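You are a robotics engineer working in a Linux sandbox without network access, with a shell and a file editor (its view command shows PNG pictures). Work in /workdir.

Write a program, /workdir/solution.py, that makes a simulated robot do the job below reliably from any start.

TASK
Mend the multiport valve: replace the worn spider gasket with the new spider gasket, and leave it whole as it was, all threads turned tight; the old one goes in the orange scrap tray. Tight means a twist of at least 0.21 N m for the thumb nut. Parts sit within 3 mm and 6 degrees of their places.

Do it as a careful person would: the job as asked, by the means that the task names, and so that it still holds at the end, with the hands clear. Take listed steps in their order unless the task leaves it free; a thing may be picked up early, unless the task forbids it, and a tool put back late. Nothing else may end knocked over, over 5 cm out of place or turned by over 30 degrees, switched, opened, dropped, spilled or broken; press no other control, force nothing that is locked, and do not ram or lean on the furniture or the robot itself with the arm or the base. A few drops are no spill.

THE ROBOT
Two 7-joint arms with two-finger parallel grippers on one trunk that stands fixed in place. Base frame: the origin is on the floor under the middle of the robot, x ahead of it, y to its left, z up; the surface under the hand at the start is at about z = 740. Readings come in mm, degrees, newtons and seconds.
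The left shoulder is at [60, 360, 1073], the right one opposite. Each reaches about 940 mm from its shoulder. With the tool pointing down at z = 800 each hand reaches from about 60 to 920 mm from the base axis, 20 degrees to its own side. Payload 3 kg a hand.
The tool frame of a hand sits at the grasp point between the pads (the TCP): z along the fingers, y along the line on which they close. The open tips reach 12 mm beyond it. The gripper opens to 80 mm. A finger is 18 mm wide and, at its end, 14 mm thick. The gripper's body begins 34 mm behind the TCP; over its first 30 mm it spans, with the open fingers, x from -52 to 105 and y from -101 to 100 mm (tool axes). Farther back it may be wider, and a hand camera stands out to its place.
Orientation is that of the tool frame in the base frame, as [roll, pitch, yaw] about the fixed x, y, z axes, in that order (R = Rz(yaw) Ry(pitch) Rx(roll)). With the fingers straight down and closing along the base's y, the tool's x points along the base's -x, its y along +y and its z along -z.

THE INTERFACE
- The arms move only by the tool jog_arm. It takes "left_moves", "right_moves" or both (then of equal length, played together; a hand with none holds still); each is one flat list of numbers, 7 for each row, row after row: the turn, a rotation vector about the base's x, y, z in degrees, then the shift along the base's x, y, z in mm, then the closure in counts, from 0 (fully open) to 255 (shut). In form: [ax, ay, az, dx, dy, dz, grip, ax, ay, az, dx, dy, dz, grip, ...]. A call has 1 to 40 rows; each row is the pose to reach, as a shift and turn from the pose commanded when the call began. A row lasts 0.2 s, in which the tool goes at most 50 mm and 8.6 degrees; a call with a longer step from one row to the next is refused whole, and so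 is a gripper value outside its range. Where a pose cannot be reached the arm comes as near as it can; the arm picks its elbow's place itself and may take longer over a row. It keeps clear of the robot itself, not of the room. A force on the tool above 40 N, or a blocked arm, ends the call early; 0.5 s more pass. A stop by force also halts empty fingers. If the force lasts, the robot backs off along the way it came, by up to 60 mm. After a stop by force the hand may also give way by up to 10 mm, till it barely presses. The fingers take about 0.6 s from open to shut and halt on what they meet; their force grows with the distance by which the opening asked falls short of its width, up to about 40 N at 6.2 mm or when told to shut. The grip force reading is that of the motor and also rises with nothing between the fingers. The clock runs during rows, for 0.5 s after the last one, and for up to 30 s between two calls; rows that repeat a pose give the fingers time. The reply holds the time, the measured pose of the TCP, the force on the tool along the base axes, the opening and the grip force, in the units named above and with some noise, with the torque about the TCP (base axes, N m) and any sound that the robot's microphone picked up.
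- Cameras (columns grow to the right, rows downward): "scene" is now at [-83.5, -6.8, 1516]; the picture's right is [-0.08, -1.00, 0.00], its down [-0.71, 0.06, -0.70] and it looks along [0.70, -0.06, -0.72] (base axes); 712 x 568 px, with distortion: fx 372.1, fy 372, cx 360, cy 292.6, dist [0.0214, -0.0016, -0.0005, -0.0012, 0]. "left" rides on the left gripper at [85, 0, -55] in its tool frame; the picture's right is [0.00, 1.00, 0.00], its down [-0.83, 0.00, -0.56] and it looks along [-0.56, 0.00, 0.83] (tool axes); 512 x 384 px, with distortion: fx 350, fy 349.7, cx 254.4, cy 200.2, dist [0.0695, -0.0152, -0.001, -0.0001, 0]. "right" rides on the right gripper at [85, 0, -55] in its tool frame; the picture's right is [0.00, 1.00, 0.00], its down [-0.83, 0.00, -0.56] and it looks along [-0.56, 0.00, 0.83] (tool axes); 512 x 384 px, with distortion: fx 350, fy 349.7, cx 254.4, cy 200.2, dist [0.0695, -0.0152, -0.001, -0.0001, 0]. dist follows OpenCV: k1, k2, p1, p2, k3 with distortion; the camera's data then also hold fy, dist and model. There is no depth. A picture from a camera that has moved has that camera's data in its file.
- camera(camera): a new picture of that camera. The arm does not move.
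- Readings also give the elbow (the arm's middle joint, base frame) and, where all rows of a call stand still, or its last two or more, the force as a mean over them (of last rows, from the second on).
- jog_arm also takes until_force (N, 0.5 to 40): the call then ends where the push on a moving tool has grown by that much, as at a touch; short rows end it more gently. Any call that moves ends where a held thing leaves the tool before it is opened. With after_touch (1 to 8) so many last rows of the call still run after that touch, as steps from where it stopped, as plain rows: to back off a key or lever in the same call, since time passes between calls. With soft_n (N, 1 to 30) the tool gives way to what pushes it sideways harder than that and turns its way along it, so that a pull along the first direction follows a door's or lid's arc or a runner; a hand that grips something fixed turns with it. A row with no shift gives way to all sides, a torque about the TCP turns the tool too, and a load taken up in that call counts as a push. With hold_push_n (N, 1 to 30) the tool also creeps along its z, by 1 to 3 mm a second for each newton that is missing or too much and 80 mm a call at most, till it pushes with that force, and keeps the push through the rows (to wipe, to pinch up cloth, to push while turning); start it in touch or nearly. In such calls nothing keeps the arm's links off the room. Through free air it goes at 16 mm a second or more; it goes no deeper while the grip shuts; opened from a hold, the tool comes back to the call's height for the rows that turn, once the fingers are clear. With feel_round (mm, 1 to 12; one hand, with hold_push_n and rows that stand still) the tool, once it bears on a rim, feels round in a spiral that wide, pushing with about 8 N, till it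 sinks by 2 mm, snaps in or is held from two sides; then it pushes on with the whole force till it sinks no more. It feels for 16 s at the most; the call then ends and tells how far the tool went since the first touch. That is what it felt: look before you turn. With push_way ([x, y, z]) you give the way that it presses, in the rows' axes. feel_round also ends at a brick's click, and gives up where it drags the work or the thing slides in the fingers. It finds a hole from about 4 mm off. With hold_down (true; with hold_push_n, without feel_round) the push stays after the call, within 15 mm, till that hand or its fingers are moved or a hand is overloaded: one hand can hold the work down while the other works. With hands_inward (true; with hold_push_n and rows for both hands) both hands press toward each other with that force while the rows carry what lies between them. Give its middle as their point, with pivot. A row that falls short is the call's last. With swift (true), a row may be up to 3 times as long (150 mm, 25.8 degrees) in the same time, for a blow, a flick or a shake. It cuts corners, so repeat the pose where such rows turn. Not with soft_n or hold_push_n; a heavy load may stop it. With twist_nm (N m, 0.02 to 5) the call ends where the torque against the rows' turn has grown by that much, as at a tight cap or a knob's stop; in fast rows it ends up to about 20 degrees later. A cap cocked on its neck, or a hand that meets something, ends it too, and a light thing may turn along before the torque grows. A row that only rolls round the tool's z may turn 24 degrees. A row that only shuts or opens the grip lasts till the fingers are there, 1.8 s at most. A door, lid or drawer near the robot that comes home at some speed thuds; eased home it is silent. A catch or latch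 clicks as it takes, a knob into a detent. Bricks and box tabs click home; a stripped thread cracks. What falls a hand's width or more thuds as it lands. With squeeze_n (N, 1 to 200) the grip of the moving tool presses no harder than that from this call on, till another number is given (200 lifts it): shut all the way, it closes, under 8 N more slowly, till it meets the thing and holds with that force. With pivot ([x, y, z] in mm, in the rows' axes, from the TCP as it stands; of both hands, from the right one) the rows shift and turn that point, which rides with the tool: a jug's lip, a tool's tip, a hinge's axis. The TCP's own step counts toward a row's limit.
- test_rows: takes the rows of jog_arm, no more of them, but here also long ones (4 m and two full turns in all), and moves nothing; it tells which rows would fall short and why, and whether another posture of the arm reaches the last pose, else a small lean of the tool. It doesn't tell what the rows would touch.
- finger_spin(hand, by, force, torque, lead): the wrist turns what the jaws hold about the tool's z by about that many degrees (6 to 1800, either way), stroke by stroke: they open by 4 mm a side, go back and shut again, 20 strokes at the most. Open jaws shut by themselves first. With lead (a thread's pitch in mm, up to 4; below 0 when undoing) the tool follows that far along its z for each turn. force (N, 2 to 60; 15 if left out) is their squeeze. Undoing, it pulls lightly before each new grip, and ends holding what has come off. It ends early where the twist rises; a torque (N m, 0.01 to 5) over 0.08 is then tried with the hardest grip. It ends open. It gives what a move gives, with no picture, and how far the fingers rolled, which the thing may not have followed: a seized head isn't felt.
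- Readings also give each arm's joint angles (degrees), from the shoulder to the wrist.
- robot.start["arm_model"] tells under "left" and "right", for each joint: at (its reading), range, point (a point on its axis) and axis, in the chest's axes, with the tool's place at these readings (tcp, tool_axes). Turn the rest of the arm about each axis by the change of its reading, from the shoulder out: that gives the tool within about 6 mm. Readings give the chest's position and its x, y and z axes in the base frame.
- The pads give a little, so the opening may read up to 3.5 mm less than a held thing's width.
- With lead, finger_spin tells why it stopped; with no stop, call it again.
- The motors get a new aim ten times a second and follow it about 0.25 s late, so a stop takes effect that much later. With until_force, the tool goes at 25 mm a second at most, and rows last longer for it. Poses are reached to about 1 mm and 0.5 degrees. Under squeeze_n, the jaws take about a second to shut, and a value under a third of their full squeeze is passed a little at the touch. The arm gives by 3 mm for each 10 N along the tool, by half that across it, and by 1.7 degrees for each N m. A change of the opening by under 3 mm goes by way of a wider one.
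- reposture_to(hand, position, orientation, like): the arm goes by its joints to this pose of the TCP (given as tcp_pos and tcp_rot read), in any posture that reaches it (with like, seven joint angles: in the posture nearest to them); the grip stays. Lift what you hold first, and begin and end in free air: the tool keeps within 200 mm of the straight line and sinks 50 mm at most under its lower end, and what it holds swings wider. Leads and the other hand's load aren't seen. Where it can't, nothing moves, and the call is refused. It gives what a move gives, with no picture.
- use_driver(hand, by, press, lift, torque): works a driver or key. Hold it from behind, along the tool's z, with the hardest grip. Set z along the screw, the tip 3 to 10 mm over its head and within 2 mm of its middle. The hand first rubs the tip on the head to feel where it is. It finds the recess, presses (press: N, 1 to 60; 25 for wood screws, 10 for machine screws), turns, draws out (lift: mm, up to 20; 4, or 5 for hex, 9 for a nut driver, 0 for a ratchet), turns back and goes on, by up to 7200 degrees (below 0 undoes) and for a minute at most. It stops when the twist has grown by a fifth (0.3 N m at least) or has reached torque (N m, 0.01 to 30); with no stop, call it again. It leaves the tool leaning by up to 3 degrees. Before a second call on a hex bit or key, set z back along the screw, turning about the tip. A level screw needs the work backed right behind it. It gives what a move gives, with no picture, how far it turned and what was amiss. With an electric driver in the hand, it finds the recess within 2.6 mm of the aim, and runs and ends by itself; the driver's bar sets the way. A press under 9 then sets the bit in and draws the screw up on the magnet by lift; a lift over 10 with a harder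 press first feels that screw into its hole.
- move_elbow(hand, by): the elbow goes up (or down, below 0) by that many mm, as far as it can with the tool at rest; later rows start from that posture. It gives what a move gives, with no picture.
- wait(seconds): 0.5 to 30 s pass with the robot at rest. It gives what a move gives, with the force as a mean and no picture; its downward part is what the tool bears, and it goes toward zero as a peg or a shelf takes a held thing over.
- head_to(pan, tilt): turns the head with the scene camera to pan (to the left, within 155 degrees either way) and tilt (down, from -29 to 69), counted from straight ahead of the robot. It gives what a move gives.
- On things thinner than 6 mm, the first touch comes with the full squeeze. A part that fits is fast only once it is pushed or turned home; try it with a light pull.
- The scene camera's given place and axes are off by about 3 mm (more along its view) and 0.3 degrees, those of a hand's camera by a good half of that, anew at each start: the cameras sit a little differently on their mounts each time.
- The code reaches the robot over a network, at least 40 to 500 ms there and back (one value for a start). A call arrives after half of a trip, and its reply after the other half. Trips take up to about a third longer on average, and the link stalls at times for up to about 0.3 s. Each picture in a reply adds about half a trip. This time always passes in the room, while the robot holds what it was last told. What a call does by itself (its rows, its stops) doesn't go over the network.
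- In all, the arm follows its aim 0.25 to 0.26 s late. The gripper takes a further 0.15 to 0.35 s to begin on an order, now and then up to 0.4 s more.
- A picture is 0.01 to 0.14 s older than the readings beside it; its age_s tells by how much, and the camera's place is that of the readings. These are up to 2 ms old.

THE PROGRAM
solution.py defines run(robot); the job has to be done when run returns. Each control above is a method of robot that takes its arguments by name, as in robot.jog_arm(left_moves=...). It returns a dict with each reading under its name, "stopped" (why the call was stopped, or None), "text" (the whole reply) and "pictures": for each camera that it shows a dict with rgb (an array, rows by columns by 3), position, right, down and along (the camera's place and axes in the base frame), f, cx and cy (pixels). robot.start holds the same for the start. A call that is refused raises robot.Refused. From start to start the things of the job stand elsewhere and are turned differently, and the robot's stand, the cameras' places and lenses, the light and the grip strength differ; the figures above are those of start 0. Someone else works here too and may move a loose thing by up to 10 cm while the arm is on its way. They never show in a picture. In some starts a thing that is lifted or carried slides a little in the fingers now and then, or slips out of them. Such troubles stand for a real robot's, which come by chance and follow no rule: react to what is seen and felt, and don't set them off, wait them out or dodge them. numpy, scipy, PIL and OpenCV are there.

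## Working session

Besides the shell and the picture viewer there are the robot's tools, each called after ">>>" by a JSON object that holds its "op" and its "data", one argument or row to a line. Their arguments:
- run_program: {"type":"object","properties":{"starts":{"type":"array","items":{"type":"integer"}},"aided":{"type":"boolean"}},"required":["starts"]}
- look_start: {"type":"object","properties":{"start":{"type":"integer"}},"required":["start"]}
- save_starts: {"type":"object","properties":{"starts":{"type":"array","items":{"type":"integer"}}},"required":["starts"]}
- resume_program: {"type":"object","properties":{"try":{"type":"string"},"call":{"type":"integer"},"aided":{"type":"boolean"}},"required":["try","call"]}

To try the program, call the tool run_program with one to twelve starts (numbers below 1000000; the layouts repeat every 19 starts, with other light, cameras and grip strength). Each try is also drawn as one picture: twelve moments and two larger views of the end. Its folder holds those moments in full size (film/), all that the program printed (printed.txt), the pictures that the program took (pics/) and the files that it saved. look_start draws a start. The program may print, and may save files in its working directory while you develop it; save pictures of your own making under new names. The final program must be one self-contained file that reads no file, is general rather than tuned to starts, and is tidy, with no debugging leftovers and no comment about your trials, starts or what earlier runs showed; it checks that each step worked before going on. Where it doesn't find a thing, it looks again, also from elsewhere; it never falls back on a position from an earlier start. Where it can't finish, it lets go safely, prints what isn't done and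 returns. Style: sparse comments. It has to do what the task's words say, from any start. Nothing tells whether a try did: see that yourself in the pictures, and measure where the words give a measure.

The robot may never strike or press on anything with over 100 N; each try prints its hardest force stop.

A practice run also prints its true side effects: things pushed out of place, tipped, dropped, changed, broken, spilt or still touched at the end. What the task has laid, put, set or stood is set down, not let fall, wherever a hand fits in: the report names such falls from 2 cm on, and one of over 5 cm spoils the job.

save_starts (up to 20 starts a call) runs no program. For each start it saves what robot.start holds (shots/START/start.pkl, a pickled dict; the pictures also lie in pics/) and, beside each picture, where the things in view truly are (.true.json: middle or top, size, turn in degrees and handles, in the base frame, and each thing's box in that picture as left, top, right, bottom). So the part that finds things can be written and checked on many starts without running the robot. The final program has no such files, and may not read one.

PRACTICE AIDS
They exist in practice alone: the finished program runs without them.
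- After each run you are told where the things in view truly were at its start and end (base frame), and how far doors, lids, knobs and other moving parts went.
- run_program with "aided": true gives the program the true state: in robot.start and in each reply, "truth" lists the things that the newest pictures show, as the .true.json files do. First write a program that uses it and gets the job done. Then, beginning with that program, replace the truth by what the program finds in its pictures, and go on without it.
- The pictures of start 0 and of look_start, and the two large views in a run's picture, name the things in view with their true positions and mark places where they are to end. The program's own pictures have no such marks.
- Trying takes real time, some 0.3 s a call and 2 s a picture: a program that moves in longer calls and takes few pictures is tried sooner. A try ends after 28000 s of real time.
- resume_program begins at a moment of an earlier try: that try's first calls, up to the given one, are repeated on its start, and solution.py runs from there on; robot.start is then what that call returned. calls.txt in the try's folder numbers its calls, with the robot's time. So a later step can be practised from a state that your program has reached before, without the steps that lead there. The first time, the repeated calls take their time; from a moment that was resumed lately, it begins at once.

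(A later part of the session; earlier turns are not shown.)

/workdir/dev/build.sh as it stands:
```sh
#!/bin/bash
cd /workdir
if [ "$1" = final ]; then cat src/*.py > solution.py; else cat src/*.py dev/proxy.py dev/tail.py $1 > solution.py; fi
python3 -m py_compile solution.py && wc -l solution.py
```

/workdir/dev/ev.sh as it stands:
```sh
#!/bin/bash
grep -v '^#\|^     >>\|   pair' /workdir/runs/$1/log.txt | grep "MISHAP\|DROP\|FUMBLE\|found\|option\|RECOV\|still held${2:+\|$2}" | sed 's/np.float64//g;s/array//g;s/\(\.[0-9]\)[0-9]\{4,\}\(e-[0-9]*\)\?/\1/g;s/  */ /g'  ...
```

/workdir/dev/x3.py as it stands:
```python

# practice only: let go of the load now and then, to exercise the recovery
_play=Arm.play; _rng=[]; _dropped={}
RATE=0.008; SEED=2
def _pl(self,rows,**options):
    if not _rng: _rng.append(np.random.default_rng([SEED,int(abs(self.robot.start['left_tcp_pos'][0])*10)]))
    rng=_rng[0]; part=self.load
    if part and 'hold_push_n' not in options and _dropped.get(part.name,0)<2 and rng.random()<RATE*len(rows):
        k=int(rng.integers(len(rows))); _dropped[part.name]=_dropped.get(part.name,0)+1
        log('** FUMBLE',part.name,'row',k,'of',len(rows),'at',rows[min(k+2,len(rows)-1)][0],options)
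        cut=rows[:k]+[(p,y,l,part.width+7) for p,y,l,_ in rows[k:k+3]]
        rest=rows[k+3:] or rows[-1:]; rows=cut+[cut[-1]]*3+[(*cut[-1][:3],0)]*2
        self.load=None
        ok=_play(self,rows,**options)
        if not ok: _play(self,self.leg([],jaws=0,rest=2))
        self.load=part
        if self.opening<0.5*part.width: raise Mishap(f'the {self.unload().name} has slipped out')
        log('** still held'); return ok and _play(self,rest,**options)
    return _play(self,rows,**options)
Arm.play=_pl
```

```bash
cd /workdir; (timeout 500 python3 dev/mock.py 0 4 5 7 > /tmp/m1.txt 2>&1 &  timeout 500 python3 dev/mock.py 12 13 17 2 > /tmp/m2.txt 2>&1; wait); cut -c1-260 /tmp/m1.txt /tmp/m2.txt; sed -i 's/^RATE=.*/RATE=0.007; SEED=3/' dev/x3.py; dev/build.sh dev/x3.py
```

```text
0 [ 680. -110.] right [1, 4, 3] t 788 calls 250 pics 48 minspare 99 plan s 0.6 handle[-10. 240.] thumb [  90. -190.] thumb [ 50. 180.] thumb [  90. -270.] cover[  70. -600.] rotor[ -30. -200.]
4 [ 780. -110.] right [1, 4, 3] t 947 calls 314 pics 48 minspare 99 plan s 0.4 handle[ -50. -650.] <thumb -30> thumb [ -80. -170.] swing 78 thumb [ 30. 240.] thumb [-100. -350.] cover[   0. -480.] rotor[-80. 200.] <worn  12> <thumb -30> <thumb -30> swing 78
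5 [780.  40.] left [1, 4, 3] t 984 calls 341 pics 48 minspare 99 plan s 1.0 handle[-60. 690.] <thumb -30> thumb [-100. -150.] swing 58 thumb [-110.  520.] thumb [ -40. -460.] cover[-60. 210.] rotor[-20. 590.] <thumb -30> <thumb -30> swing 58
7 [730.  40.] left [1, 4, 3] t 953 calls 314 pics 48 minspare 99 plan s 0.4 handle[-110.  650.] <thumb -30> thumb [100. 240.] swing 78 thumb [ -70. -170.] thumb [   0. -190.] cover[-60. 210.] rotor[ 10. 610.] <thumb -30> <thumb -30> swing 78
12 [780. -60.] right [1, 4, 3] t 958 calls 318 pics 48 minspare 99 plan s 0.6 handle[-120. -160.] <thumb -30> thumb [-100.  170.] swing 72 thumb [-30. 190.] thumb [  40. -400.] cover[ -40. -500.] rotor[ -40. -650.] <worn  12> <thumb -30> <thumb -30> swing 72
13 [ 780. -110.] right [1, 4, 3] t 945 calls 314 pics 48 minspare 99 plan s 0.3 handle[ -90. -320.] <thumb -30> thumb [-60. 170.] swing 78 thumb [-40. 240.] thumb [-110.  210.] cover[ -10. -560.] rotor[ -30. -200.] <worn  12> <thumb -30> <thumb -30> swing 78
17 [680.  40.] left [1, 4, 3] t 794 calls 250 pics 48 minspare 99 plan s 0.7 handle[ 80. 180.] thumb [140. 240.] thumb [-70. 230.] thumb [ -30. -180.] cover[ 60. 630.] rotor[-80. 570.]
2 [ 730. -110.] right [1, 4, 3] t 795 calls 249 pics 48 minspare 99 plan s 0.3 handle[-40. 180.] thumb [ -50. -390.] thumb [ 20. 230.] thumb [ -90. -450.] cover[   0. -240.] rotor[ -30. -560.]
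1592 solution.py
```

>>> {"op": "run_program", "data": {
  "starts": [304,305,306,308,309,310,311,312,316,317,318,319],
  "aided": true
}}

```text
start 304: the program ran to its end; ended at 1676 s after 544 calls; force stops 0; side effects: none; picture: runs/028_start304/film.png
truly, at the start (base frame, mm): new spider gasket middle [660.0, -496.0, 763.0], turned -120.0 degrees; valve cover middle [696.0, -110.0, 851.0], turned -90.0 degrees; valve handle middle [644.0, -110.0, 887.0], turned -90.0 degrees; thumb nut middle [772.0, -110.0, 853.0], turned -90.0 degrees; thumb nut middle [627.0, -35.0, 853.0], turned -90.0 degrees; thumb nut middle [627.0, -185.0, 853.0], turned -90.0 degrees; scrap top [700.0, 290.0, 744.0], turned -90.0 degrees; orange scrap tray middle [700.0, 290.0, 752.0], turned -90.0 degrees
truly, at the end (base frame, mm): valve cover middle [697.0, -109.0, 851.0], turned -90.0 degrees; valve handle middle [644.0, -110.0, 888.0], turned -90.0 degrees; thumb nut middle [772.0, -110.0, 853.0], turned 99.0 degrees; thumb nut middle [627.0, -35.0, 853.0], turned 78.0 degrees; thumb nut middle [627.0, -185.0, 853.0], turned 106.0 degrees; worn spider gasket middle [698.0, 289.0, 747.0], turned -162.0 degrees; scrap top [700.0, 290.0, 744.0], turned -90.0 degrees; gasket board middle [660.0, -497.0, 750.0], turned -120.0 degrees
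Trouble: the cover has slipped out.
Trouble: the worn gasket has slipped out.
Trouble: the new gasket has slipped out.
Trouble: the new gasket has slipped out.
Trouble: the cover has slipped out.
Trouble: the thumb nut 2 has slipped out.
Trouble: the handle has slipped out.

start 305: the program ran to its end; ended at 1570 s after 499 calls; force stops 0; side effects: none; picture: runs/028_start305/film.png
truly, at the start (base frame, mm): new spider gasket middle [686.0, -444.0, 763.0], turned -90.0 degrees; valve cover middle [696.0, -60.0, 851.0], turned -90.0 degrees; valve handle middle [644.0, -60.0, 887.0], turned -90.0 degrees; thumb nut middle [772.0, -60.0, 853.0], turned -90.0 degrees; thumb nut middle [627.0, 15.0, 853.0], turned -90.0 degrees; thumb nut middle [627.0, -136.0, 853.0], turned -90.0 degrees; scrap top [700.0, 340.0, 744.0], turned -90.0 degrees; gasket board middle [686.0, -444.0, 750.0], turned -90.0 degrees; orange scrap tray middle [700.0, 340.0, 752.0], turned -90.0 degrees
truly, at the end (base frame, mm): valve cover middle [697.0, -60.0, 851.0], turned -90.0 degrees; valve handle middle [644.0, -60.0, 888.0], turned -90.0 degrees; thumb nut middle [772.0, -60.0, 853.0], turned 173.0 degrees; thumb nut middle [627.0, 15.0, 853.0], turned 108.0 degrees; thumb nut middle [627.0, -136.0, 853.0], turned 171.0 degrees; worn spider gasket middle [698.0, 339.0, 747.0], turned -90.0 degrees; scrap top [700.0, 340.0, 744.0], turned -90.0 degrees
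Trouble: the thumb nut 1 has slipped out.
Trouble: the thumb nut 3 has slipped out.
Trouble: the cover has slipped out.
Trouble: the new gasket has slipped out.
Trouble: the cover has slipped out.

start 306: the program ran to its end; ended at 977 s after 302 calls; force stops 0; side effects: none; picture: runs/028_start306/film.png
truly, at the start (base frame, mm): new spider gasket middle [840.0, -533.0, 763.0], turned -65.0 degrees; valve cover middle [746.0, -110.0, 851.0], turned -90.0 degrees; valve handle middle [694.0, -110.0, 887.0], turned -90.0 degrees; thumb nut middle [822.0, -110.0, 853.0], turned -90.0 degrees; thumb nut middle [677.0, -35.0, 853.0], turned -90.0 degrees; thumb nut middle [677.0, -186.0, 853.0], turned -90.0 degrees; scrap top [750.0, 290.0, 744.0], turned -90.0 degrees; orange scrap tray middle [750.0, 290.0, 752.0], turned -90.0 degrees; gasket board middle [839.0, -533.0, 750.0], turned -65.0 degrees
truly, at the end (base frame, mm): new spider gasket middle [840.0, -533.0, 763.0], turned -65.0 degrees; valve rotor middle [842.0, -331.0, 782.0], turned -90.0 degrees; coil spring middle [843.0, -331.0, 764.0], turned -89.0 degrees; valve cover middle [747.0, -680.0, 763.0], turned -89.0 degrees; valve handle middle [661.0, 92.0, 752.0], turned -141.0 degrees; thumb nut middle [682.0, -500.0, 757.0], turned -34.0 degrees; thumb nut middle [752.0, 122.0, 757.0], turned 171.0 degrees; thumb nut middle [649.0, -570.0, 757.0], turned 45.0 degrees; worn spider gasket middle [760.0, 16.0, 779.0], turned -106.0 degrees; scrap top [750.0, 290.0, 744.0], turned -90.0 degrees
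Trouble: the handle has slipped out.
Trouble: the cover has not come down where it should.
Trouble: the worn gasket has slipped out.
Trouble: the fingers have landed on something at the worn gasket.
Trouble: the fingers have missed the worn gasket.
Trouble: the hands cannot get at the worn gasket.
Trouble: the hands cannot get at the worn gasket.
Trouble: the hands cannot get at the worn gasket.
Trouble: the hands cannot get at the worn gasket.
Trouble: the hands cannot get at the worn gasket.
Stopped: the trouble keeps coming back. Not done: scrap the worn gasket, put on the new gasket, put on the rotor, put on the cover, put on the thumb nut 3, put on the thumb nut 2, put on the thumb nut 1, put on the handle.

start 308: the program ran to its end; ended at 1533 s after 339 calls; force stops 0; side effects: mv nut on the floor; picture: runs/028_start308/film.png
truly, at the start (base frame, mm): new spider gasket middle [814.0, -385.0, 763.0], turned -103.0 degrees; valve cover middle [796.0, -110.0, 851.0], turned -90.0 degrees; valve handle middle [744.0, -110.0, 887.0], turned -90.0 degrees; thumb nut middle [872.0, -110.0, 853.0], turned -90.0 degrees; thumb nut middle [727.0, -35.0, 853.0], turned -90.0 degrees; thumb nut middle [727.0, -185.0, 853.0], turned -90.0 degrees; scrap top [800.0, 290.0, 744.0], turned -90.0 degrees
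truly, at the end (base frame, mm): new spider gasket middle [815.0, -387.0, 763.0], turned -103.0 degrees; valve rotor middle [780.0, -110.0, 849.0], turned -90.0 degrees; coil spring middle [780.0, -110.0, 831.0], turned -90.0 degrees; valve cover middle [662.0, -398.0, 764.0], turned 84.0 degrees; valve handle middle [723.0, -710.0, 752.0], turned -90.0 degrees; thumb nut middle [519.0, -213.0, 17.0], turned 81.0 degrees; thumb nut middle [739.0, 449.0, 757.0], turned -120.0 degrees; scrap top [800.0, 290.0, 744.0], turned -90.0 degrees
Trouble: the thumb nut 2 has slipped out.
Trouble: the thumb nut 3 has slipped out.
Trouble: the thumb nut 3 has slipped out.
Trouble: the cover has slipped out.
Trouble: the cover has slipped out.
Stopped: the cover is not found. Not done: take off the cover, take off the rotor, scrap the worn gasket, put on the new gasket, put on the rotor, put on the cover, put on the thumb nut 3, put on the thumb nut 2, put on the thumb nut 1, put on the handle.

start 309: the program ran to its end; ended at 2283 s after 683 calls; force stops 0; side effects: none; picture: runs/028_start309/film.png
truly, at the start (base frame, mm): new spider gasket middle [797.0, -276.0, 763.0], turned -82.0 degrees; valve cover middle [797.0, 40.0, 851.0], turned -90.0 degrees; valve handle middle [744.0, 40.0, 887.0], turned -90.0 degrees; thumb nut middle [872.0, 40.0, 853.0], turned -90.0 degrees; thumb nut middle [727.0, 115.0, 853.0], turned -90.0 degrees; thumb nut middle [727.0, -36.0, 853.0], turned -90.0 degrees; scrap top [800.0, 440.0, 744.0], turned -90.0 degrees; gasket board middle [796.0, -276.0, 750.0], turned -82.0 degrees
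truly, at the end (base frame, mm): valve rotor middle [781.0, 40.0, 849.0], turned -90.0 degrees; valve cover middle [798.0, 40.0, 851.0], turned -90.0 degrees; valve handle middle [754.0, 186.0, 752.0], turned -92.0 degrees; thumb nut middle [872.0, 40.0, 853.0], turned -35.0 degrees; thumb nut middle [727.0, 115.0, 853.0], turned 105.0 degrees; thumb nut middle [727.0, -36.0, 853.0], turned 132.0 degrees; worn spider gasket middle [801.0, 441.0, 747.0], turned -18.0 degrees; scrap top [800.0, 440.0, 744.0], turned -90.0 degrees
Trouble: the cover has slipped out.
Trouble: the cover has slipped out.
Trouble: the cover is no longer where it was.
Trouble: the thumb nut 3 has slipped out.
Trouble: the thumb nut 1 has slipped out.
Trouble: the thumb nut 1 has slipped out.
Trouble: the handle has slipped out.
Trouble: the hands cannot get at the handle.
Trouble: the hands cannot get at the handle.
Trouble: the hands cannot get at the handle.
Trouble: the hands cannot get at the handle.
Trouble: the hands cannot get at the handle.
Trouble: the hands cannot get at the handle.
Trouble: the hands cannot get at the handle.
Stopped: the trouble keeps coming back. Not done: put on the handle.

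start 310: the program ran to its end; ended at 1266 s after 459 calls; force stops 0; side effects: none; picture: runs/028_start310/film.png
truly, at the start (base frame, mm): new spider gasket middle [837.0, -289.0, 763.0], turned -104.0 degrees; valve cover middle [697.0, 40.0, 851.0], turned -90.0 degrees; valve handle middle [644.0, 40.0, 887.0], turned -90.0 degrees; thumb nut middle [772.0, 40.0, 853.0], turned -90.0 degrees; thumb nut middle [627.0, 115.0, 853.0], turned -90.0 degrees; thumb nut middle [627.0, -36.0, 853.0], turned -90.0 degrees; scrap top [700.0, 440.0, 744.0], turned -90.0 degrees; gasket board middle [836.0, -289.0, 750.0], turned -104.0 degrees
truly, at the end (base frame, mm): valve cover middle [697.0, 40.0, 851.0], turned -90.0 degrees; valve handle middle [643.0, 41.0, 888.0], turned -90.0 degrees; thumb nut middle [772.0, 40.0, 853.0], turned 111.0 degrees; thumb nut middle [627.0, 115.0, 853.0], turned 118.0 degrees; thumb nut middle [627.0, -36.0, 853.0], turned -125.0 degrees; worn spider gasket middle [701.0, 442.0, 747.0], turned -18.0 degrees; scrap top [701.0, 438.0, 744.0], turned -90.0 degrees
Trouble: the thumb nut 3 has slipped out.
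Trouble: the thumb nut 3 has slipped out.
Trouble: the cover has slipped out.
Trouble: the rotor has slipped out.

start 311: the program ran to its end; ended at 799 s after 197 calls; force stops 0; side effects: none; picture: runs/028_start311/film.png
truly, at the start (base frame, mm): new spider gasket middle [688.0, -323.0, 763.0], turned -115.0 degrees; valve cover middle [747.0, 40.0, 851.0], turned -90.0 degrees; valve handle middle [694.0, 40.0, 887.0], turned -90.0 degrees; thumb nut middle [822.0, 40.0, 853.0], turned -90.0 degrees; thumb nut middle [677.0, 115.0, 853.0], turned -90.0 degrees; thumb nut middle [677.0, -36.0, 853.0], turned -90.0 degrees; scrap top [750.0, 440.0, 744.0], turned -90.0 degrees; gasket board middle [688.0, -322.0, 750.0], turned -115.0 degrees; leaflet middle [991.0, -67.0, 873.0], turned -101.0 degrees
truly, at the end (base frame, mm): new spider gasket middle [688.0, -323.0, 763.0], turned -115.0 degrees; valve rotor middle [730.0, 39.0, 849.0], turned -90.0 degrees; valve cover middle [747.0, 40.0, 851.0], turned -90.0 degrees; valve handle middle [744.0, 271.0, 752.0], turned -90.0 degrees; thumb nut middle [651.0, 210.0, 757.0], turned 59.0 degrees; thumb nut middle [780.0, 211.0, 757.0], turned 104.0 degrees; thumb nut middle [848.0, -80.0, 753.0], turned 93.0 degrees; scrap top [750.0, 440.0, 744.0], turned -90.0 degrees
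Trouble: the thumb nut 2 has not come down where it should.
Trouble: the thumb nut 3 has slipped out.
Trouble: the hands cannot get at the thumb nut 3.
Trouble: the hands cannot get at the thumb nut 3.
Trouble: the hands cannot get at the thumb nut 3.
Trouble: the hands cannot get at the thumb nut 3.
Trouble: the hands cannot get at the thumb nut 3.
Trouble: the hands cannot get at the thumb nut 3.
Trouble: the hands cannot get at the thumb nut 3.
Stopped: the trouble keeps coming back. Not done: take off the thumb nut 3, take off the cover, take off the rotor, scrap the worn gasket, put on the new gasket, put on the rotor, put on the cover, put on the thumb nut 3, put on the thumb nut 2, put on the thumb nut 1, put on the handle.

start 312: the program ran to its end; ended at 1208 s after 418 calls; force stops 0; side effects: none; picture: runs/028_start312/film.png
truly, at the start (base frame, mm): new spider gasket middle [737.0, -301.0, 763.0], turned -76.0 degrees; valve cover middle [696.0, -10.0, 851.0], turned -90.0 degrees; valve handle middle [644.0, -10.0, 887.0], turned -90.0 degrees; thumb nut middle [772.0, -10.0, 853.0], turned -90.0 degrees; thumb nut middle [627.0, 65.0, 853.0], turned -90.0 degrees; thumb nut middle [627.0, -85.0, 853.0], turned -90.0 degrees; scrap top [700.0, 390.0, 744.0], turned -90.0 degrees; gasket board middle [736.0, -301.0, 750.0], turned -76.0 degrees; orange scrap tray middle [700.0, 390.0, 752.0], turned -90.0 degrees
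truly, at the end (base frame, mm): valve cover middle [696.0, -10.0, 851.0], turned -90.0 degrees; valve handle middle [644.0, -10.0, 888.0], turned -89.0 degrees; thumb nut middle [772.0, -10.0, 853.0], turned 106.0 degrees; thumb nut middle [627.0, 65.0, 853.0], turned 93.0 degrees; thumb nut middle [627.0, -85.0, 853.0], turned 105.0 degrees; worn spider gasket middle [700.0, 391.0, 747.0], turned -18.0 degrees; scrap top [699.0, 391.0, 744.0], turned -90.0 degrees
Trouble: the new gasket has slipped out.
Trouble: the new gasket has slipped out.
Trouble: the cover is no longer where it was.

start 316: the program ran to its end; ended at 1164 s after 331 calls; force stops 0; side effects: none; picture: runs/028_start316/film.png
truly, at the start (base frame, mm): new spider gasket middle [783.0, -326.0, 763.0], turned -80.0 degrees; valve cover middle [796.0, -60.0, 851.0], turned -90.0 degrees; valve handle middle [744.0, -60.0, 887.0], turned -90.0 degrees; thumb nut middle [872.0, -60.0, 853.0], turned -90.0 degrees; thumb nut middle [727.0, 15.0, 853.0], turned -90.0 degrees; thumb nut middle [727.0, -136.0, 853.0], turned -90.0 degrees; scrap top [800.0, 340.0, 744.0], turned -90.0 degrees; gasket board middle [782.0, -326.0, 750.0], turned -80.0 degrees
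truly, at the end (base frame, mm): new spider gasket middle [783.0, -326.0, 763.0], turned -80.0 degrees; valve rotor middle [780.0, -60.0, 849.0], turned -90.0 degrees; coil spring middle [780.0, -60.0, 831.0], turned -90.0 degrees; valve cover middle [756.0, -671.0, 763.0], turned -90.0 degrees; valve handle middle [659.0, 103.0, 752.0], turned 0.0 degrees; thumb nut middle [679.0, -210.0, 757.0], turned -14.0 degrees; thumb nut middle [739.0, 121.0, 757.0], turned 136.0 degrees; thumb nut middle [820.0, -461.0, 757.0], turned 15.0 degrees; scrap top [800.0, 340.0, 744.0], turned -90.0 degrees
Trouble: the handle has slipped out.
Trouble: the thumb nut 1 has slipped out.
Trouble: the cover has not come down where it should.
Trouble: there is no room for the rotor.
Trouble: there is no room for the rotor.
Trouble: there is no room for the rotor.
Trouble: there is no room for the rotor.
Trouble: there is no room for the rotor.
Trouble: there is no room for the rotor.
Trouble: there is no room for the rotor.
Trouble: there is no room for the rotor.
Stopped: the trouble keeps coming back. Not done: take off the rotor, scrap the worn gasket, put on the new gasket, put on the rotor, put on the cover, put on the thumb nut 3, put on the thumb nut 2, put on the thumb nut 1, put on the handle.

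start 317: the program ran to its end; ended at 1853 s after 634 calls; force stops 0; side effects: none; picture: runs/028_start317/film.png
truly, at the start (base frame, mm): new spider gasket middle [837.0, -473.0, 763.0], turned -122.0 degrees; valve cover middle [796.0, -110.0, 851.0], turned -90.0 degrees; valve handle middle [744.0, -110.0, 887.0], turned -90.0 degrees; thumb nut middle [872.0, -110.0, 853.0], turned -90.0 degrees; thumb nut middle [727.0, -35.0, 853.0], turned -90.0 degrees; thumb nut middle [727.0, -186.0, 853.0], turned -90.0 degrees; scrap top [800.0, 290.0, 744.0], turned -90.0 degrees; orange scrap tray middle [800.0, 290.0, 752.0], turned -90.0 degrees
truly, at the end (base frame, mm): valve cover middle [796.0, -110.0, 851.0], turned -90.0 degrees; valve handle middle [744.0, -110.0, 888.0], turned -90.0 degrees; thumb nut middle [872.0, -110.0, 853.0], turned -55.0 degrees; thumb nut middle [727.0, -35.0, 853.0], turned -17.0 degrees; thumb nut middle [727.0, -186.0, 853.0], turned 155.0 degrees; worn spider gasket middle [802.0, 292.0, 747.0], turned -90.0 degrees; scrap top [802.0, 291.0, 744.0], turned -90.0 degrees
Trouble: the handle has slipped out.
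Trouble: the thumb nut 2 has slipped out.
Trouble: the thumb nut 2 has not come down where it should.
Trouble: the thumb nut 3 has slipped out.
Trouble: the thumb nut 1 has slipped out.

start 318: the program ran to its end; ended at 698 s after 180 calls; force stops 0; side effects: mv nut on the floor; picture: runs/028_start318/film.png
truly, at the start (base frame, mm): new spider gasket middle [781.0, -551.0, 763.0], turned -54.0 degrees; valve cover middle [696.0, -160.0, 851.0], turned -90.0 degrees; valve handle middle [644.0, -160.0, 887.0], turned -90.0 degrees; thumb nut middle [772.0, -160.0, 853.0], turned -90.0 degrees; thumb nut middle [627.0, -85.0, 853.0], turned -90.0 degrees; thumb nut middle [627.0, -235.0, 853.0], turned -90.0 degrees; scrap top [700.0, 240.0, 744.0], turned -90.0 degrees
truly, at the end (base frame, mm): new spider gasket middle [781.0, -551.0, 763.0], turned -54.0 degrees; valve rotor middle [680.0, -159.0, 849.0], turned -90.0 degrees; valve cover middle [697.0, -160.0, 851.0], turned -90.0 degrees; valve handle middle [634.0, -669.0, 752.0], turned -90.0 degrees; thumb nut middle [830.0, -401.0, 757.0], turned 165.0 degrees; thumb nut middle [361.0, -34.0, 13.0], turned -119.0 degrees; thumb nut middle [627.0, -235.0, 853.0], turned -90.0 degrees; scrap top [700.0, 240.0, 744.0], turned -90.0 degrees
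Trouble: the thumb nut 2 has slipped out.
Stopped: the thumb nut 2 is not found. Not done: take off the thumb nut 2, take off the thumb nut 3, take off the cover, take off the rotor, scrap the worn gasket, put on the new gasket, put on the rotor, put on the cover, put on the thumb nut 3, put on the thumb nut 2, put on the thumb nut 1, put on the handle.

start 319: the program ran to its end; ended at 1684 s after 592 calls; force stops 0; side effects: none; picture: runs/028_start319/film.png
truly, at the start (base frame, mm): new spider gasket middle [761.0, -419.0, 763.0], turned -96.0 degrees; valve cover middle [746.0, -110.0, 851.0], turned -90.0 degrees; valve handle middle [694.0, -110.0, 887.0], turned -90.0 degrees; thumb nut middle [822.0, -110.0, 853.0], turned -90.0 degrees; thumb nut middle [677.0, -35.0, 853.0], turned -90.0 degrees; thumb nut middle [677.0, -185.0, 853.0], turned -90.0 degrees; scrap top [750.0, 290.0, 744.0], turned -90.0 degrees; orange scrap tray middle [750.0, 290.0, 752.0], turned -90.0 degrees
truly, at the end (base frame, mm): valve cover middle [746.0, -110.0, 851.0], turned -90.0 degrees; valve handle middle [694.0, -110.0, 888.0], turned -90.0 degrees; thumb nut middle [822.0, -110.0, 853.0], turned 168.0 degrees; thumb nut middle [677.0, -35.0, 853.0], turned -104.0 degrees; thumb nut middle [677.0, -185.0, 853.0], turned 69.0 degrees; worn spider gasket middle [750.0, 291.0, 747.0], turned -90.0 degrees; scrap top [751.0, 290.0, 744.0], turned -90.0 degrees
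Trouble: the thumb nut 2 has slipped out.
Trouble: the cover has slipped out.
Trouble: the thumb nut 3 has slipped out.
Trouble: the thumb nut 1 has slipped out.
Trouble: the thumb nut 1 has slipped out.
Trouble: the thumb nut 1 has slipped out.
Trouble: the handle has slipped out.
Trouble: the handle has slipped out.
```

```bash
cd /workdir; for s in 306 311 316 317; do echo "=== $s"; grep -n "MISHAP.*not come down" -B9 runs/028_start$s/log.txt | cut -c1-220; done; dev/ev.sh 028_start316 vacancy
```

```text
=== 306
237--- regard cover slide [0.75 0.52 0.35] [-0.17  0.18  0.19] q [0.89 0.89 0.89 0.89 0.89 0.37 0.89 0.89]  | est-true [0.66 0.73 0.17] dyaw -0.4 true [746.0, -350.0, 813.0] yaw 0.0 tilt 0
238-#161 554.5 jog right_m=5,until_f=6 p[732.5 -350.0 811.9] r[-179.8 0.0 -179.7] F[-0.9 -0.3 -1.8] Mz0.03 w43.6 g42.9 j7 13.2
239-#162 555.5 jog right_m=2 p[730.8 -350.1 811.8] r[179.6 0.0 179.8] F[-0.6 -0.4 -0.6] Mz-0.01 w43.6 g43.5 j7 13.3
240-#163 556.6 jog right_m=2 p[731.7 -351.0 812.0] r[-179.9 0.5 179.8] F[0.1 -0.2 -1.7] Mz-0.01 w43.6 g43.2 j7 13.7
241-** FUMBLE cover row 2 of 14 at [ 731.73 -350.55  789.65] {'until_force': 3.5}
242-#164 560.1 jog right_m=10,until_f=3.5 p[732.2 -350.4 788.7] r[-179.9 0.4 -179.7] F[-0.2 0.0 -0.3] Mz0.0 w43.6 g42.7 j7 13.7
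243-** still held
244-#165 561.5 jog right_m=9,until_f=3.5 p[732.6 -350.3 788.2] r[-179.9 0.4 -179.7] F[-0.2 -0.1 0.1] Mz0.02 w43.6 g42.4 j7 13.7
245-     >> stopped in row 3 (right hand): the force on the tool changed by as much as was asked; the commanded pose now lies on the row's line, as far along as the tool got
246:!! MISHAP in set_down the cover has not come down where it should
=== 311
130--- regard thumb nut 2 slide [-0.04  0.15 -0.55] [ 0.02 -0.38  0.  ] q [0.99 0.97 0.99 0.99 0.97 0.99 0.99 0.97]  | est-true [1.31 0.47 0.05] dyaw 14.0 true [661.0, -131.0, 807.0] yaw -44.0 tilt 0
131-#100 361.5 jog left_mo=6,until_f=6 p[660.0 -132.0 793.0] r[179.8 -0.4 -150.0] F[-0.7 0.3 -0.1] Mz-0.03 w28.3 g42.6 j7 69.4
132-#101 362.7 jog left_mo=2 p[660.7 -130.5 794.2] r[-179.8 -0.6 -150.0] F[0.1 0.2 -0.3] Mz-0.04 w28.3 g43.3 j7 69.1
133-#102 363.9 jog left_mo=2 p[660.8 -130.6 794.1] r[179.8 -0.4 -150.0] F[0.7 0.0 -0.7] Mz0.02 w28.3 g43.3 j7 69.3
134-** FUMBLE thumb nut 2 row 2 of 14 at [ 660.36 -130.4   771.55] {'until_force': 3.5}
135-#103 367.1 jog left_mo=10,until_f=3.5 p[660.8 -129.3 772.1] r[179.7 -0.4 -150.0] F[0.9 0.6 0.1] Mz-0.02 w28.1 g43.1 j7 69.2
136-** still held
137-#104 368.3 jog left_mo=9,until_f=3.5 p[660.9 -129.9 772.0] r[179.7 -0.4 -150.0] F[0.5 0.3 -0.3] Mz-0.02 w28.1 g42.9 j7 69.2
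138-     >> stopped in row 2 (left hand): the force on the tool changed by as much as was asked; the commanded pose now lies on the row's line, as far along as the tool got
139:!! MISHAP in set_down the thumb nut 2 has not come down where it should
=== 316
280-#182 611.5 cam camera=right
281--- regard cover slide [ 0.08 -0.01  0.83] [ 0.02  0.12 -0.14] q [0.9 0.9 0.9 0.9 0.9 0.9 0.9 0.9]  | est-true [-1.12 -0.16  0.54] dyaw -0.2 true [755.0, -559.0, 813.0] yaw 0.0 tilt 0
282-#183 614.0 jog right_m=5,until_f=6 p[738.0 -559.0 812.1] r[180.0 0.0 179.7] F[-0.4 -0.8 -2.7] Mz0.0 w43.6 g37.9 j7 -16.0
283-#184 615.2 jog right_m=2 p[739.2 -560.1 812.5] r[180.0 0.0 179.7] F[-1.0 0.0 -2.3] Mz-0.02 w43.6 g37.4 j7 -16.1
284-** FUMBLE cover row 2 of 15 at [ 739.16 -560.42  792.12] {'until_force': 3.5}
285-#185 618.9 jog right_m=10,until_f=3.5 p[739.5 -560.5 792.7] r[-180.0 0.5 179.7] F[0.3 -0.6 0.2] Mz-0.01 w43.6 g37.9 j7 -16.3
286-     >> stopped in row 10 (right hand): the force on the tool changed by as much as was asked; the commanded pose now lies on the row's line, as far along as the tool got
287-#186 620.2 jog right_m=3 p[739.5 -560.6 792.7] r[-180.0 0.5 179.7] F[0.0 0.6 1.2] Mz0.05 w43.6 g38.4 j7 -16.3
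288-** still held
289:!! MISHAP in set_down the cover has not come down where it should
=== 317
377-#224 705.0 cam camera=left
378--- regard thumb nut 2 slide [ 0.34 -0.3   0.12] [ 0.06 -0.58  0.  ] q [0.97 0.97 0.97 0.97 0.97 0.97 0.97 0.96]  | est-true [ 0.72 -0.35  1.08] dyaw -14.1 true [740.0, 129.0, 806.0] yaw 134.0 tilt 1
379-#225 707.2 jog left_mo=5,until_f=6 p[740.1 129.1 794.5] r[-179.6 -0.4 149.9] F[-0.3 0.2 -0.2] Mz0.0 w28.5 g43.4 j7 1.2
380-#226 708.4 jog left_mo=2 p[741.5 129.9 794.4] r[179.9 -0.7 149.9] F[1.0 0.1 -0.3] Mz-0.03 w28.5 g44.2 j7 1.3
381-** FUMBLE thumb nut 2 row 1 of 14 at [741.09 129.5  774.41] {'until_force': 3.5}
382-#227 711.0 jog left_mo=9,until_f=3.5 p[741.7 130.0 774.6] r[179.9 -0.6 149.9] F[0.1 0.0 -0.2] Mz-0.01 w28.0 g44.1 j7 1.4
383-** still held
384-#228 712.4 jog left_mo=10,until_f=3.5 p[741.9 129.9 774.6] r[179.9 -0.6 149.9] F[-0.6 0.1 0.7] Mz-0.04 w28.0 g44.5 j7 1.4
385-     >> stopped in row 3 (left hand): the force on the tool changed by as much as was asked; the commanded pose now lies on the row's line, as far along as the tool got
386:!! MISHAP in set_down the thumb nut 2 has not come down where it should
-- vacancy handle [659.08 139.57 740.29] yaw 90.0 tilt 0.0
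** FUMBLE handle row 0 of 14 at [658.75 138.53 771.1 ] {'until_force': 3.5}
!! MISHAP in set_down the handle has slipped out
-- found handle [652.87 138.97 740.86] yaw 101.8 tilt 2.6 axis [0.04 0.02 1. ] | est-true [-1.24 -1.08 1.08] dyaw -0.2 true [662.0, 105.0, 752.0] yaw 102.0 tilt 0
-- vacancy handle [659.08 139.57 740.29] yaw 90.0 tilt 0.0
-- vacancy thumb nut 1 [ 679.08 -220.43 740.29] yaw -180.0 tilt 0.0
** FUMBLE thumb nut 1 row 2 of 3 at [871.08 -60.36 888.29] {'until_force': 15}
** still held
** FUMBLE thumb nut 1 row 1 of 5 at [ 673.68 -220.45 795.72] {'until_force': 6}
!! MISHAP in set_down the thumb nut 1 has slipped out
-- found thumb nut 1 [ 678.66 -221.97 740.64] yaw 164.9 tilt 1.6 axis [-0.03 -0.01 1. ] | est-true [-0.78 -0.14 0.63] dyaw -13.1 true [679.0, -222.0, 757.0] yaw 58.0 tilt 0
-- vacancy thumb nut 1 [ 679.08 -210.43 740.29] yaw 30.0 tilt 0.0
-- vacancy thumb nut 2 [739.08 119.57 740.29] yaw -60.0 tilt 0.0
-- vacancy thumb nut 3 [ 819.08 -460.43 740.29] yaw -60.0 tilt 0.0
-- vacancy cover [ 739.08 -560.43 740.29] yaw 0.0 tilt 0.0
** FUMBLE cover row 2 of 15 at [ 739.16 -560.42 792.12] {'until_force': 3.5}
** still held
!! MISHAP in set_down the cover has not come down where it should
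-- option right (17, (([ 731.73, -671.11, 782.16]), (-14.9), (0.1)), False)
** FUMBLE cover row 13 of 20 at [ 731.73 -671.11 775.16] {'until_force': 3.5}
** still held
-- found cover [ 738.3 -673.91 740.76] yaw -14.6 tilt 0.2 axis [ 0. -0. 1.] | est-true [-2.18 -0.01 1.21] dyaw 0.4 true [756.0, -678.0, 763.0] yaw -15.0 tilt 0
-- vacancy cover [ 739.08 -670.43 740.29] yaw 0.0 tilt 0.0
!! MISHAP in vacancy there is no room for the rotor
-- found rotor [778.97 -60.82 807.31] yaw -0.9 tilt 1.5 axis [-0. -0.03 1. ] | est-true [-1.16 -1.89 0.3 ] dyaw -0.9 true [780.0, -60.0, 849.0] yaw 0.0 tilt 0
!! MISHAP in vacancy there is no room for the rotor
-- found rotor [778.97 -61.04 807.33] yaw -0.9 tilt 1.3 axis [-0. -0.02 1. ] | est-true [-1.11 -2.02 0.32] dyaw -0.9 true [780.0, -60.0, 849.0] yaw 0.0 tilt 0
!! MISHAP in vacancy there is no room for the rotor
-- found rotor [779.08 -60.81 806.95] yaw -0.4 tilt 0.9 axis [-0. -0.02 1. ] | est-true [-1.03 -1.48 -0.06] dyaw -0.4 true [780.0, -60.0, 849.0] yaw 0.0 tilt 0
!! MISHAP in vacancy there is no room for the rotor
-- found rotor [778.79 -61. 807.4 ] yaw -1.2 tilt 1.8 axis [-0. -0.03 1. ] | est-true [-1.25 -2.35 0.38] dyaw -1.2 true [780.0, -60.0, 849.0] yaw 0.0 tilt 0
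!! MISHAP in vacancy there is no room for the rotor
-- found rotor [779.18 -60.66 807.27] yaw -0.7 tilt 1.1 axis [-0. -0.02 1. ] | est-true [-0.96 -1.47 0.26] dyaw -0.7 true [780.0, -60.0, 849.0] yaw 0.0 tilt 0
!! MISHAP in vacancy there is no room for the rotor
-- found rotor [779.19 -60.53 807.22] yaw -0.4 tilt 0.8 axis [-0. -0.01 1. ] | est-true [-0.9 -1.11 0.21] dyaw -0.4 true [780.0, -60.0, 849.0] yaw 0.0 tilt 0
!! MISHAP in vacancy there is no room for the rotor
-- found rotor [778.92 -60.83 807.37] yaw -0.8 tilt 1.4 axis [-0. -0.02 1. ] | est-true [-1.17 -1.86 0.36] dyaw -0.8 true [780.0, -60.0, 849.0] yaw 0.0 tilt 0
!! MISHAP in vacancy there is no room for the rotor
```

```bash
cd /workdir; for s in 306 308 309 311 318; do echo "=== $s"; dev/ev.sh 028_start$s vacancy | awk '!seen[substr($0,1,34)]++ || /FUMBLE|slipped/' | head -48; done
```

```text
=== 306
-- vacancy handle [690.98 69.96 740.29] yaw -45.2 tilt 0.0
** FUMBLE handle row 2 of 5 at [690.02 70.72 784.87] {'until_force': 6}
!! MISHAP in set_down the handle has slipped out
-- found handle [694.34 71.66 740.39] yaw -42.2 tilt 0.3 axis [ 0. -0. 1.] | est-true [0.71 0.79 0.58] dyaw -0.2 true [667.0, 95.0, 752.0] yaw -42.0 tilt 0
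** FUMBLE handle row 3 of 4 at [694.09 71.58 774.9 ] {'until_force': 15}
** still held
-- vacancy thumb nut 1 [ 680.98 -500.04 740.29] yaw 149.8 tilt 0.0
-- vacancy thumb nut 2 [750.98 119.96 740.29] yaw -60.2 tilt 0.0
** FUMBLE thumb nut 2 row 9 of 14 at [750.86 121.01 755.48] {'until_force': 3.5}
-- vacancy thumb nut 3 [ 650.98 -570.04 740.29] yaw -60.2 tilt 0.0
-- vacancy cover [ 730.98 -350.04 740.29] yaw -0.2 tilt 0.0
** FUMBLE cover row 2 of 14 at [ 731.73 -350.55 789.65] {'until_force': 3.5}
!! MISHAP in set_down the cover has not come down where it should
-- option right (15, (([ 703.62, -692.27, 781.92]), (-30.0), (0.1)), False)
-- found cover [ 703.13 -691.5 740.31] yaw -30.2 tilt 0.1 axis [0. 0. 1.] | est-true [0.99 0.5 0.81] dyaw -0.2 true [716.0, -700.0, 763.0] yaw -30.0 tilt 0
-- vacancy cover [ 730.98 -680.04 740.29] yaw -0.2 tilt 0.0
-- vacancy rotor [ 840.98 -330.04 740.29] yaw -0.2 tilt 0.0
** FUMBLE worn gasket row 10 of 30 at [714.21 89.22 840. ] {}
!! MISHAP in set_down the worn gasket has slipped out
-- found worn gasket [742.11 31.1 777.96] yaw 147.1 tilt 36.8 axis [0.32 0.51 0.8 ] | est-true [-0.78 -0.12 1.76] dyaw -6.9 true [744.0, 33.0, 779.0] yaw 10.0 tilt 37
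-- option left (-61, (([724.52, 22.31, 806.14]), (-97.1), (5.4)), (-30.0))
!! MISHAP in rescue the fingers have landed on something at the worn gasket
-- found worn gasket [749.43 25.35 777.44] yaw 138.0 tilt 36.8 axis [0.34 0.49 0.8 ] | est-true [-0.38 0.08 1.24] dyaw -7.0 true [751.0, 27.0, 779.0] yaw 1.0 tilt 37
-- option left (-68, (([729.69, 19.59, 804.96]), (-104.1), (-10.9)), (-45.0))
-- found worn gasket [758.32 14.17 777.86] yaw 120.2 tilt 36.8 axis [0.27 0.53 0.8 ] | est-true [-0.74 0.04 1.66] dyaw -7.8 true [760.0, 16.0, 779.0] yaw -16.0 tilt 37
-- option left None
-- option right None
!! MISHAP in rescue the hands cannot get at the worn gasket
-- found worn gasket [758.31 14.28 777.51] yaw 120.2 tilt 36.7 axis [0.27 0.54 0.8 ] | est-true [-0.76 0.16 1.32] dyaw -7.8 true [760.0, 16.0, 779.0] yaw -16.0 tilt 37
-- found worn gasket [758.34 14.05 777.67] yaw 120.2 tilt 36.7 axis [0.27 0.54 0.8 ] | est-true [-0.73 -0.07 1.48] dyaw -7.8 true [760.0, 16.0, 779.0] yaw -16.0 tilt 37
-- found worn gasket [758.29 14.4 777.47] yaw 120.2 tilt 36.8 axis [0.27 0.53 0.8 ] | est-true [-0.77 0.27 1.27] dyaw -7.8 true [760.0, 16.0, 779.0] yaw -16.0 tilt 37
-- found worn gasket [758.2 14.16 777.68] yaw 120.2 tilt 36.8 axis [0.27 0.54 0.8 ] | est-true [-0.86 0.03 1.48] dyaw -7.8 true [760.0, 16.0, 779.0] yaw -16.0 tilt 37
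=== 308
-- vacancy handle [ 760.04 -710.78 740.19] yaw 0.1 tilt 0.0
-- vacancy thumb nut 1 [ 690.04 -280.78 740.19] yaw -179.9 tilt 0.0
-- vacancy thumb nut 2 [810.04 129.22 740.19] yaw -29.9 tilt 0.0
** FUMBLE thumb nut 2 row 13 of 28 at [772.76 55.11 840. ] {}
!! MISHAP in set_down the thumb nut 2 has slipped out
-- found thumb nut 2 [765.7 43.03 741.57] yaw -58.5 tilt 0.9 axis [-0.01 0.01 1. ] | est-true [-1.47 0.24 1.57] dyaw 1.5 true [767.0, 43.0, 757.0] yaw 240.0 tilt 0
-- vacancy thumb nut 2 [740.04 449.22 740.19] yaw 0.1 tilt 0.0
-- vacancy thumb nut 3 [ 670.04 -340.78 740.19] yaw 30.1 tilt 0.0
** FUMBLE thumb nut 3 row 1 of 24 at [ 713.03 -224.84 900. ] {}
!! MISHAP in set_down the thumb nut 3 has slipped out
-- found thumb nut 3 [ 728. -186.36 843.03] yaw 37.5 tilt 1.4 axis [-0.02 0.02 1. ] | est-true [ 0.69 -1.08 0.03] dyaw -7.5 true [727.0, -185.0, 860.0] yaw 225.0 tilt 0
** FUMBLE thumb nut 3 row 14 of 24 at [ 695.84 -271.21 820. ] {}
!! MISHAP in set_down the thumb nut 3 has slipped out
-- found thumb nut 3 [ 708.32 -248.27 756.28] yaw 8.4 tilt 89.0 axis [-0.99 -0.14 0.02] | est-true [-0.51 -0.66 2.59] dyaw 0.4 true [692.0, -250.0, 754.0] yaw 188.0 tilt 90
-- option right (-77, (([ 684.56, -251.64, 758.21]), (47.8), (29.3)), (-59.9))
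-- option right (-10, (([ 750.35, -591.15, 767.66]), (165.0), (-44.9)), False)
-- found thumb nut 3 [ 778.88 -578.61 747.93] yaw 178.9 tilt 69.9 axis [-0.06 -0.94 0.34] | est-true [-0.13 -0.55 0.76] dyaw 13.9 true [778.0, -594.0, 753.0] yaw 255.0 tilt 75
-- option right (-33, (([ 777.46, -601.11, 756.16]), (86.7), (9.9)), (-59.9))
-- option right (4, (([ 741.79, -581.24, 767.25]), (165.0), (-44.9)), False)
-- found thumb nut 3 [ 734.87 -580.73 740.7 ] yaw -120.2 tilt 1.5 axis [-0.02 0.01 1. ] | est-true [ 0.46 -0.59 0.7 ] dyaw 0.8 true [734.0, -580.0, 757.0] yaw -61.0 tilt 0
-- vacancy cover [ 750.04 -570.78 740.19] yaw 0.1 tilt 0.0
!! MISHAP in take the cover has slipped out
-- found cover [ 780.31 -111.19 828.27] yaw -0.2 tilt 0.3 axis [0. 0. 1.] | est-true [-0.58 -1.22 0.7 ] dyaw -0.2 true [797.0, -110.0, 851.0] yaw 0.0 tilt 0
** FUMBLE cover row 6 of 32 at [ 771.79 -237.27 940. ] {}
!! MISHAP in set_down the cover has slipped out
!! MISHAP in find the cover is not found
PRINT Stopped: the cover is not found. Not done: take off the cover, take off the rotor, scrap the worn gasket, put on the new gasket, put on the rotor, put on the cover, put on the thumb nu
=== 309
-- vacancy handle [759.47 709.95 740.39] yaw 0.1 tilt 0.0
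-- vacancy thumb nut 1 [ 679.47 -110.05 740.39] yaw -149.9 tilt 0.0
-- vacancy thumb nut 2 [819.47 299.95 740.39] yaw -89.9 tilt 0.0
-- vacancy thumb nut 3 [ 739.47 -430.05 740.39] yaw 0.1 tilt 0.0
-- vacancy cover [719.47 249.95 740.39] yaw 0.1 tilt 0.0
** FUMBLE cover row 5 of 26 at [752.47 134.44 960. ] {}
!! MISHAP in set_down the cover has slipped out
-- found cover [768.09 201.06 776.93] yaw 37.6 tilt 30.2 axis [-0.06 0.5 0.86] | est-true [-1.92 -0.23 0.54] dyaw -0.4 true [782.0, 221.0, 793.0] yaw 38.0 tilt 30
-- option left (-10, (([765.68, 221.55, 812.36]), (-85.5), (15.1)), (-15.0))
-- option left (5, (([702.12, 259.95, 781.39]), (-120.0), (-15.0)), False)
-- found cover [700.47 260.4 741.11] yaw -0.8 tilt 0.6 axis [ 0.01 -0. 1. ] | est-true [-1.29 0.13 1.44] dyaw 0.2 true [718.0, 260.0, 763.0] yaw -1.0 tilt 0
** FUMBLE cover row 0 of 15 at [719.56 249.9 799.37] {'until_force': 3.5}
!! MISHAP in set_down the cover has slipped out
-- found cover [711.59 243.6 741.27] yaw -0.6 tilt 0.7 axis [ 0.01 -0.01 1. ] | est-true [-1.15 0.29 1.59] dyaw 0.4 true [729.0, 243.0, 763.0] yaw -1.0 tilt 0
!! MISHAP in reach_for the cover is no longer where it was
-- found cover [689.54 264.62 741.46] yaw -0.5 tilt 0.6 axis [ 0.01 -0. 1. ] | est-true [-1.21 0.47 1.79] dyaw 0.5 true [707.0, 264.0, 763.0] yaw -1.0 tilt 0
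-- vacancy rotor [739.47 609.95 740.39] yaw 0.1 tilt 0.0
** FUMBLE rotor row 10 of 14 at [739.35 608.93 802.79] {'until_force': 3.5}
** still held
** FUMBLE worn gasket row 13 of 14 at [773.25 420.67 744.55] {'until_force': 3.5}
-- found new gasket [779.69 39.29 800.77] yaw 0.3 tilt 0.5 axis [ 0. -0.01 1. ] | est-true [-0.3 -0.73 0.27] dyaw 0.3 true [780.0, 40.0, 804.0] yaw 72.0 tilt 0
!! MISHAP in seat the thumb nut 3 has slipped out
-- found thumb nut 3 [ 737.31 -373.44 740.97] yaw -4.2 tilt 1.1 axis [-0.02 -0.01 1. ] | est-true [0. 0.44 0.97] dyaw 3.8 true [737.0, -374.0, 757.0] yaw 172.0 tilt 0
** FUMBLE thumb nut 1 row 10 of 28 at [765.62 -42.29 930. ] {}
!! MISHAP in seat the thumb nut 1 has slipped out
-- found thumb nut 1 [ 900.25 -328.03 749.29] yaw -174.6 tilt 72.8 axis [0.88 0.37 0.3 ] | est-true [-0.78 0.27 1.32] dyaw -1.6 true [916.0, -322.0, 753.0] yaw -23.0 tilt 74
-- option right (-169, (([ 921.38, -319.13, 757.89]), (186.8), (-33.2)), (-104.9))
-- option right (-172, (([642.26, -92.33, 758.7 ]), (15.0), (7.0)), False)
** FUMBLE thumb nut 1 row 13 of 53 at [ 744.54 -213.7 810. ] {}
!! MISHAP in lay the thumb nut 1 has slipped out
-- found thumb nut 1 [ 662.16 -161.07 748.98] yaw -145.7 tilt 73.1 axis [-0.27 -0.92 0.29] | est-true [-0.39 0.31 0.93] dyaw 5.3 true [658.0, -177.0, 753.0] yaw -61.0 tilt 74
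-- option right (-34, (([ 655.73, -183.12, 755.96]), (70.6), (12.9)), (-59.9))
-- option right (-57, (([651.22, -89.58, 767.45]), (194.9), (-44.9)), False)
-- found thumb nut 1 [647.42 -90.97 740.36] yaw -59.3 tilt 1.2 axis [-0.02 0.01 1. ] | est-true [-0.89 0.19 0.36] dyaw -1.3 true [648.0, -91.0, 757.0] yaw 92.0 tilt 0
** FUMBLE handle row 26 of 43 at [775.44 173.86 920. ] {}
!! MISHAP in seat the handle has slipped out
-- found handle [788.54 185.21 740.09] yaw -2.0 tilt 1.3 axis [0.02 0.01 1. ] | est-true [-1.22 0.62 0.69] dyaw 0.0 true [754.0, 186.0, 752.0] yaw -2.0 tilt 0
-- option left None
-- option right None
!! MISHAP in rescue the hands cannot get at the handle
-- found handle [788.6 184.92 740.14] yaw -2.1 tilt 1.5 axis [0.02 0.02 1. ] | est-true [-1.12 0.45 0.86] dyaw -0.1 true [754.0, 186.0, 752.0] yaw -2.0 tilt 0
-- found handle [788.63 185.07 740.09] yaw -2.2 tilt 1.3 axis [0.02 0.01 1. ] | est-true [-1.11 0.58 0.76] dyaw -0.2 true [754.0, 186.0, 752.0] yaw -2.0 tilt 0
-- found handle [788.65 184.96 740.4 ] yaw -2.1 tilt 1.4 axis [0.02 0.02 1. ] | est-true [-1.1 0.5 1.04] dyaw -0.1 true [754.0, 186.0, 752.0] yaw -2.0 tilt 0
-- found handle [788.42 184.85 740.14] yaw -2.1 tilt 1.6 axis [0.02 0.02 1. ] | est-true [-1.32 0.42 0.81] dyaw -0.1 true [754.0, 186.0, 752.0] yaw -2.0 tilt 0
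-- found handle [788.71 184.82 740.3 ] yaw -2.0 tilt 1.2 axis [0.02 0.01 1. ] | est-true [-1.06 0.26 0.88] dyaw -0.0 true [754.0, 186.0, 752.0] yaw -2.0 tilt 0
-- found handle [788.47 184.85 740.19] yaw -2.0 tilt 1.6 axis [0.02 0.02 1. ] | est-true [-1.26 0.38 0.87] dyaw -0.0 true [754.0, 186.0, 752.0] yaw -2.0 tilt 0
=== 311
-- vacancy handle [780.33 269.75 740.1 ] yaw -0.0 tilt 0.0
-- vacancy thumb nut 1 [650.33 209.75 740.1 ] yaw -60.0 tilt 0.0
-- vacancy thumb nut 2 [ 660.33 -130.25 740.1 ] yaw 30.0 tilt 0.0
** FUMBLE thumb nut 2 row 2 of 14 at [ 660.36 -130.4 771.55] {'until_force': 3.5}
** still held
!! MISHAP in set_down the thumb nut 2 has not come down where it should
-- option left (0, (([730.32, 649.6 , 763.56]), (15.0), (-0.3)), False)
-- found thumb nut 2 [729.51 649.17 740.12] yaw 0.3 tilt 1.1 axis [-0.02 -0.01 1. ] | est-true [0.23 0.04 0.12] dyaw -0.7 true [729.0, 649.0, 757.0] yaw -59.0 tilt 0
-- vacancy thumb nut 2 [780.33 209.75 740.1 ] yaw -90.0 tilt 0.0
-- vacancy thumb nut 3 [ 750.33 -140.25 740.1 ] yaw -30.0 tilt 0.0
!! MISHAP in set_down the thumb nut 3 has slipped out
-- found thumb nut 3 [863.27 -74.99 749.53] yaw -7.4 tilt 73.3 axis [-0.92 -0.27 0.29] | est-true [-0.34 0.37 1.4 ] dyaw -10.4 true [848.0, -80.0, 753.0] yaw 183.0 tilt 75
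-- option right None
-- option left None
!! MISHAP in rescue the hands cannot get at the thumb nut 3
-- found thumb nut 3 [864.55 -75.14 748.69] yaw 4.1 tilt 74.2 axis [-0.93 -0.25 0.27] | est-true [0.77 0.54 0.32] dyaw 1.1 true [848.0, -80.0, 753.0] yaw 183.0 tilt 75
-- found thumb nut 3 [863.71 -74.13 749.16] yaw 11.2 tilt 73.8 axis [-0.91 -0.3 0.28] | est-true [0.19 0.84 0.9 ] dyaw 8.2 true [848.0, -80.0, 753.0] yaw 183.0 tilt 75
-- found thumb nut 3 [864.36 -75.03 748.85] yaw 11.7 tilt 74.0 axis [-0.92 -0.27 0.28] | est-true [0.67 0.42 0.54] dyaw 8.7 true [848.0, -80.0, 753.0] yaw 183.0 tilt 75
-- found thumb nut 3 [864.58 -75.35 748.69] yaw 10.7 tilt 74.3 axis [-0.93 -0.26 0.27] | est-true [0.81 0.27 0.3 ] dyaw 7.7 true [848.0, -80.0, 753.0] yaw 183.0 tilt 75
-- found thumb nut 3 [864.49 -75.62 749.18] yaw 10.6 tilt 74.8 axis [-0.93 -0.25 0.26] | est-true [0.63 0.18 0.65] dyaw 7.6 true [848.0, -80.0, 753.0] yaw 183.0 tilt 75
-- found thumb nut 3 [864.2 -75.07 749.4 ] yaw 11.0 tilt 74.0 axis [-0.92 -0.27 0.28] | est-true [0.5 0.41 1.09] dyaw 8.0 true [848.0, -80.0, 753.0] yaw 183.0 tilt 75
=== 318
-- vacancy handle [ 670.83 -669.2 740.51] yaw 0.0 tilt 0.0
-- vacancy thumb nut 1 [ 830.83 -399.2 740.51] yaw 30.0 tilt 0.0
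** FUMBLE thumb nut 1 row 13 of 14 at [ 831.08 -399.59 771.54] {'until_force': 3.5}
** still held
-- vacancy thumb nut 2 [780.83 80.8 740.51] yaw -30.0 tilt 0.0
!! MISHAP in set_down the thumb nut 2 has slipped out
!! MISHAP in find the thumb nut 2 is not found
PRINT Stopped: the thumb nut 2 is not found. Not done: take off the thumb nut 2, take off the thumb nut 3, take off the cover, take off the rotor, scrap the worn gasket, put on the new gaske
```

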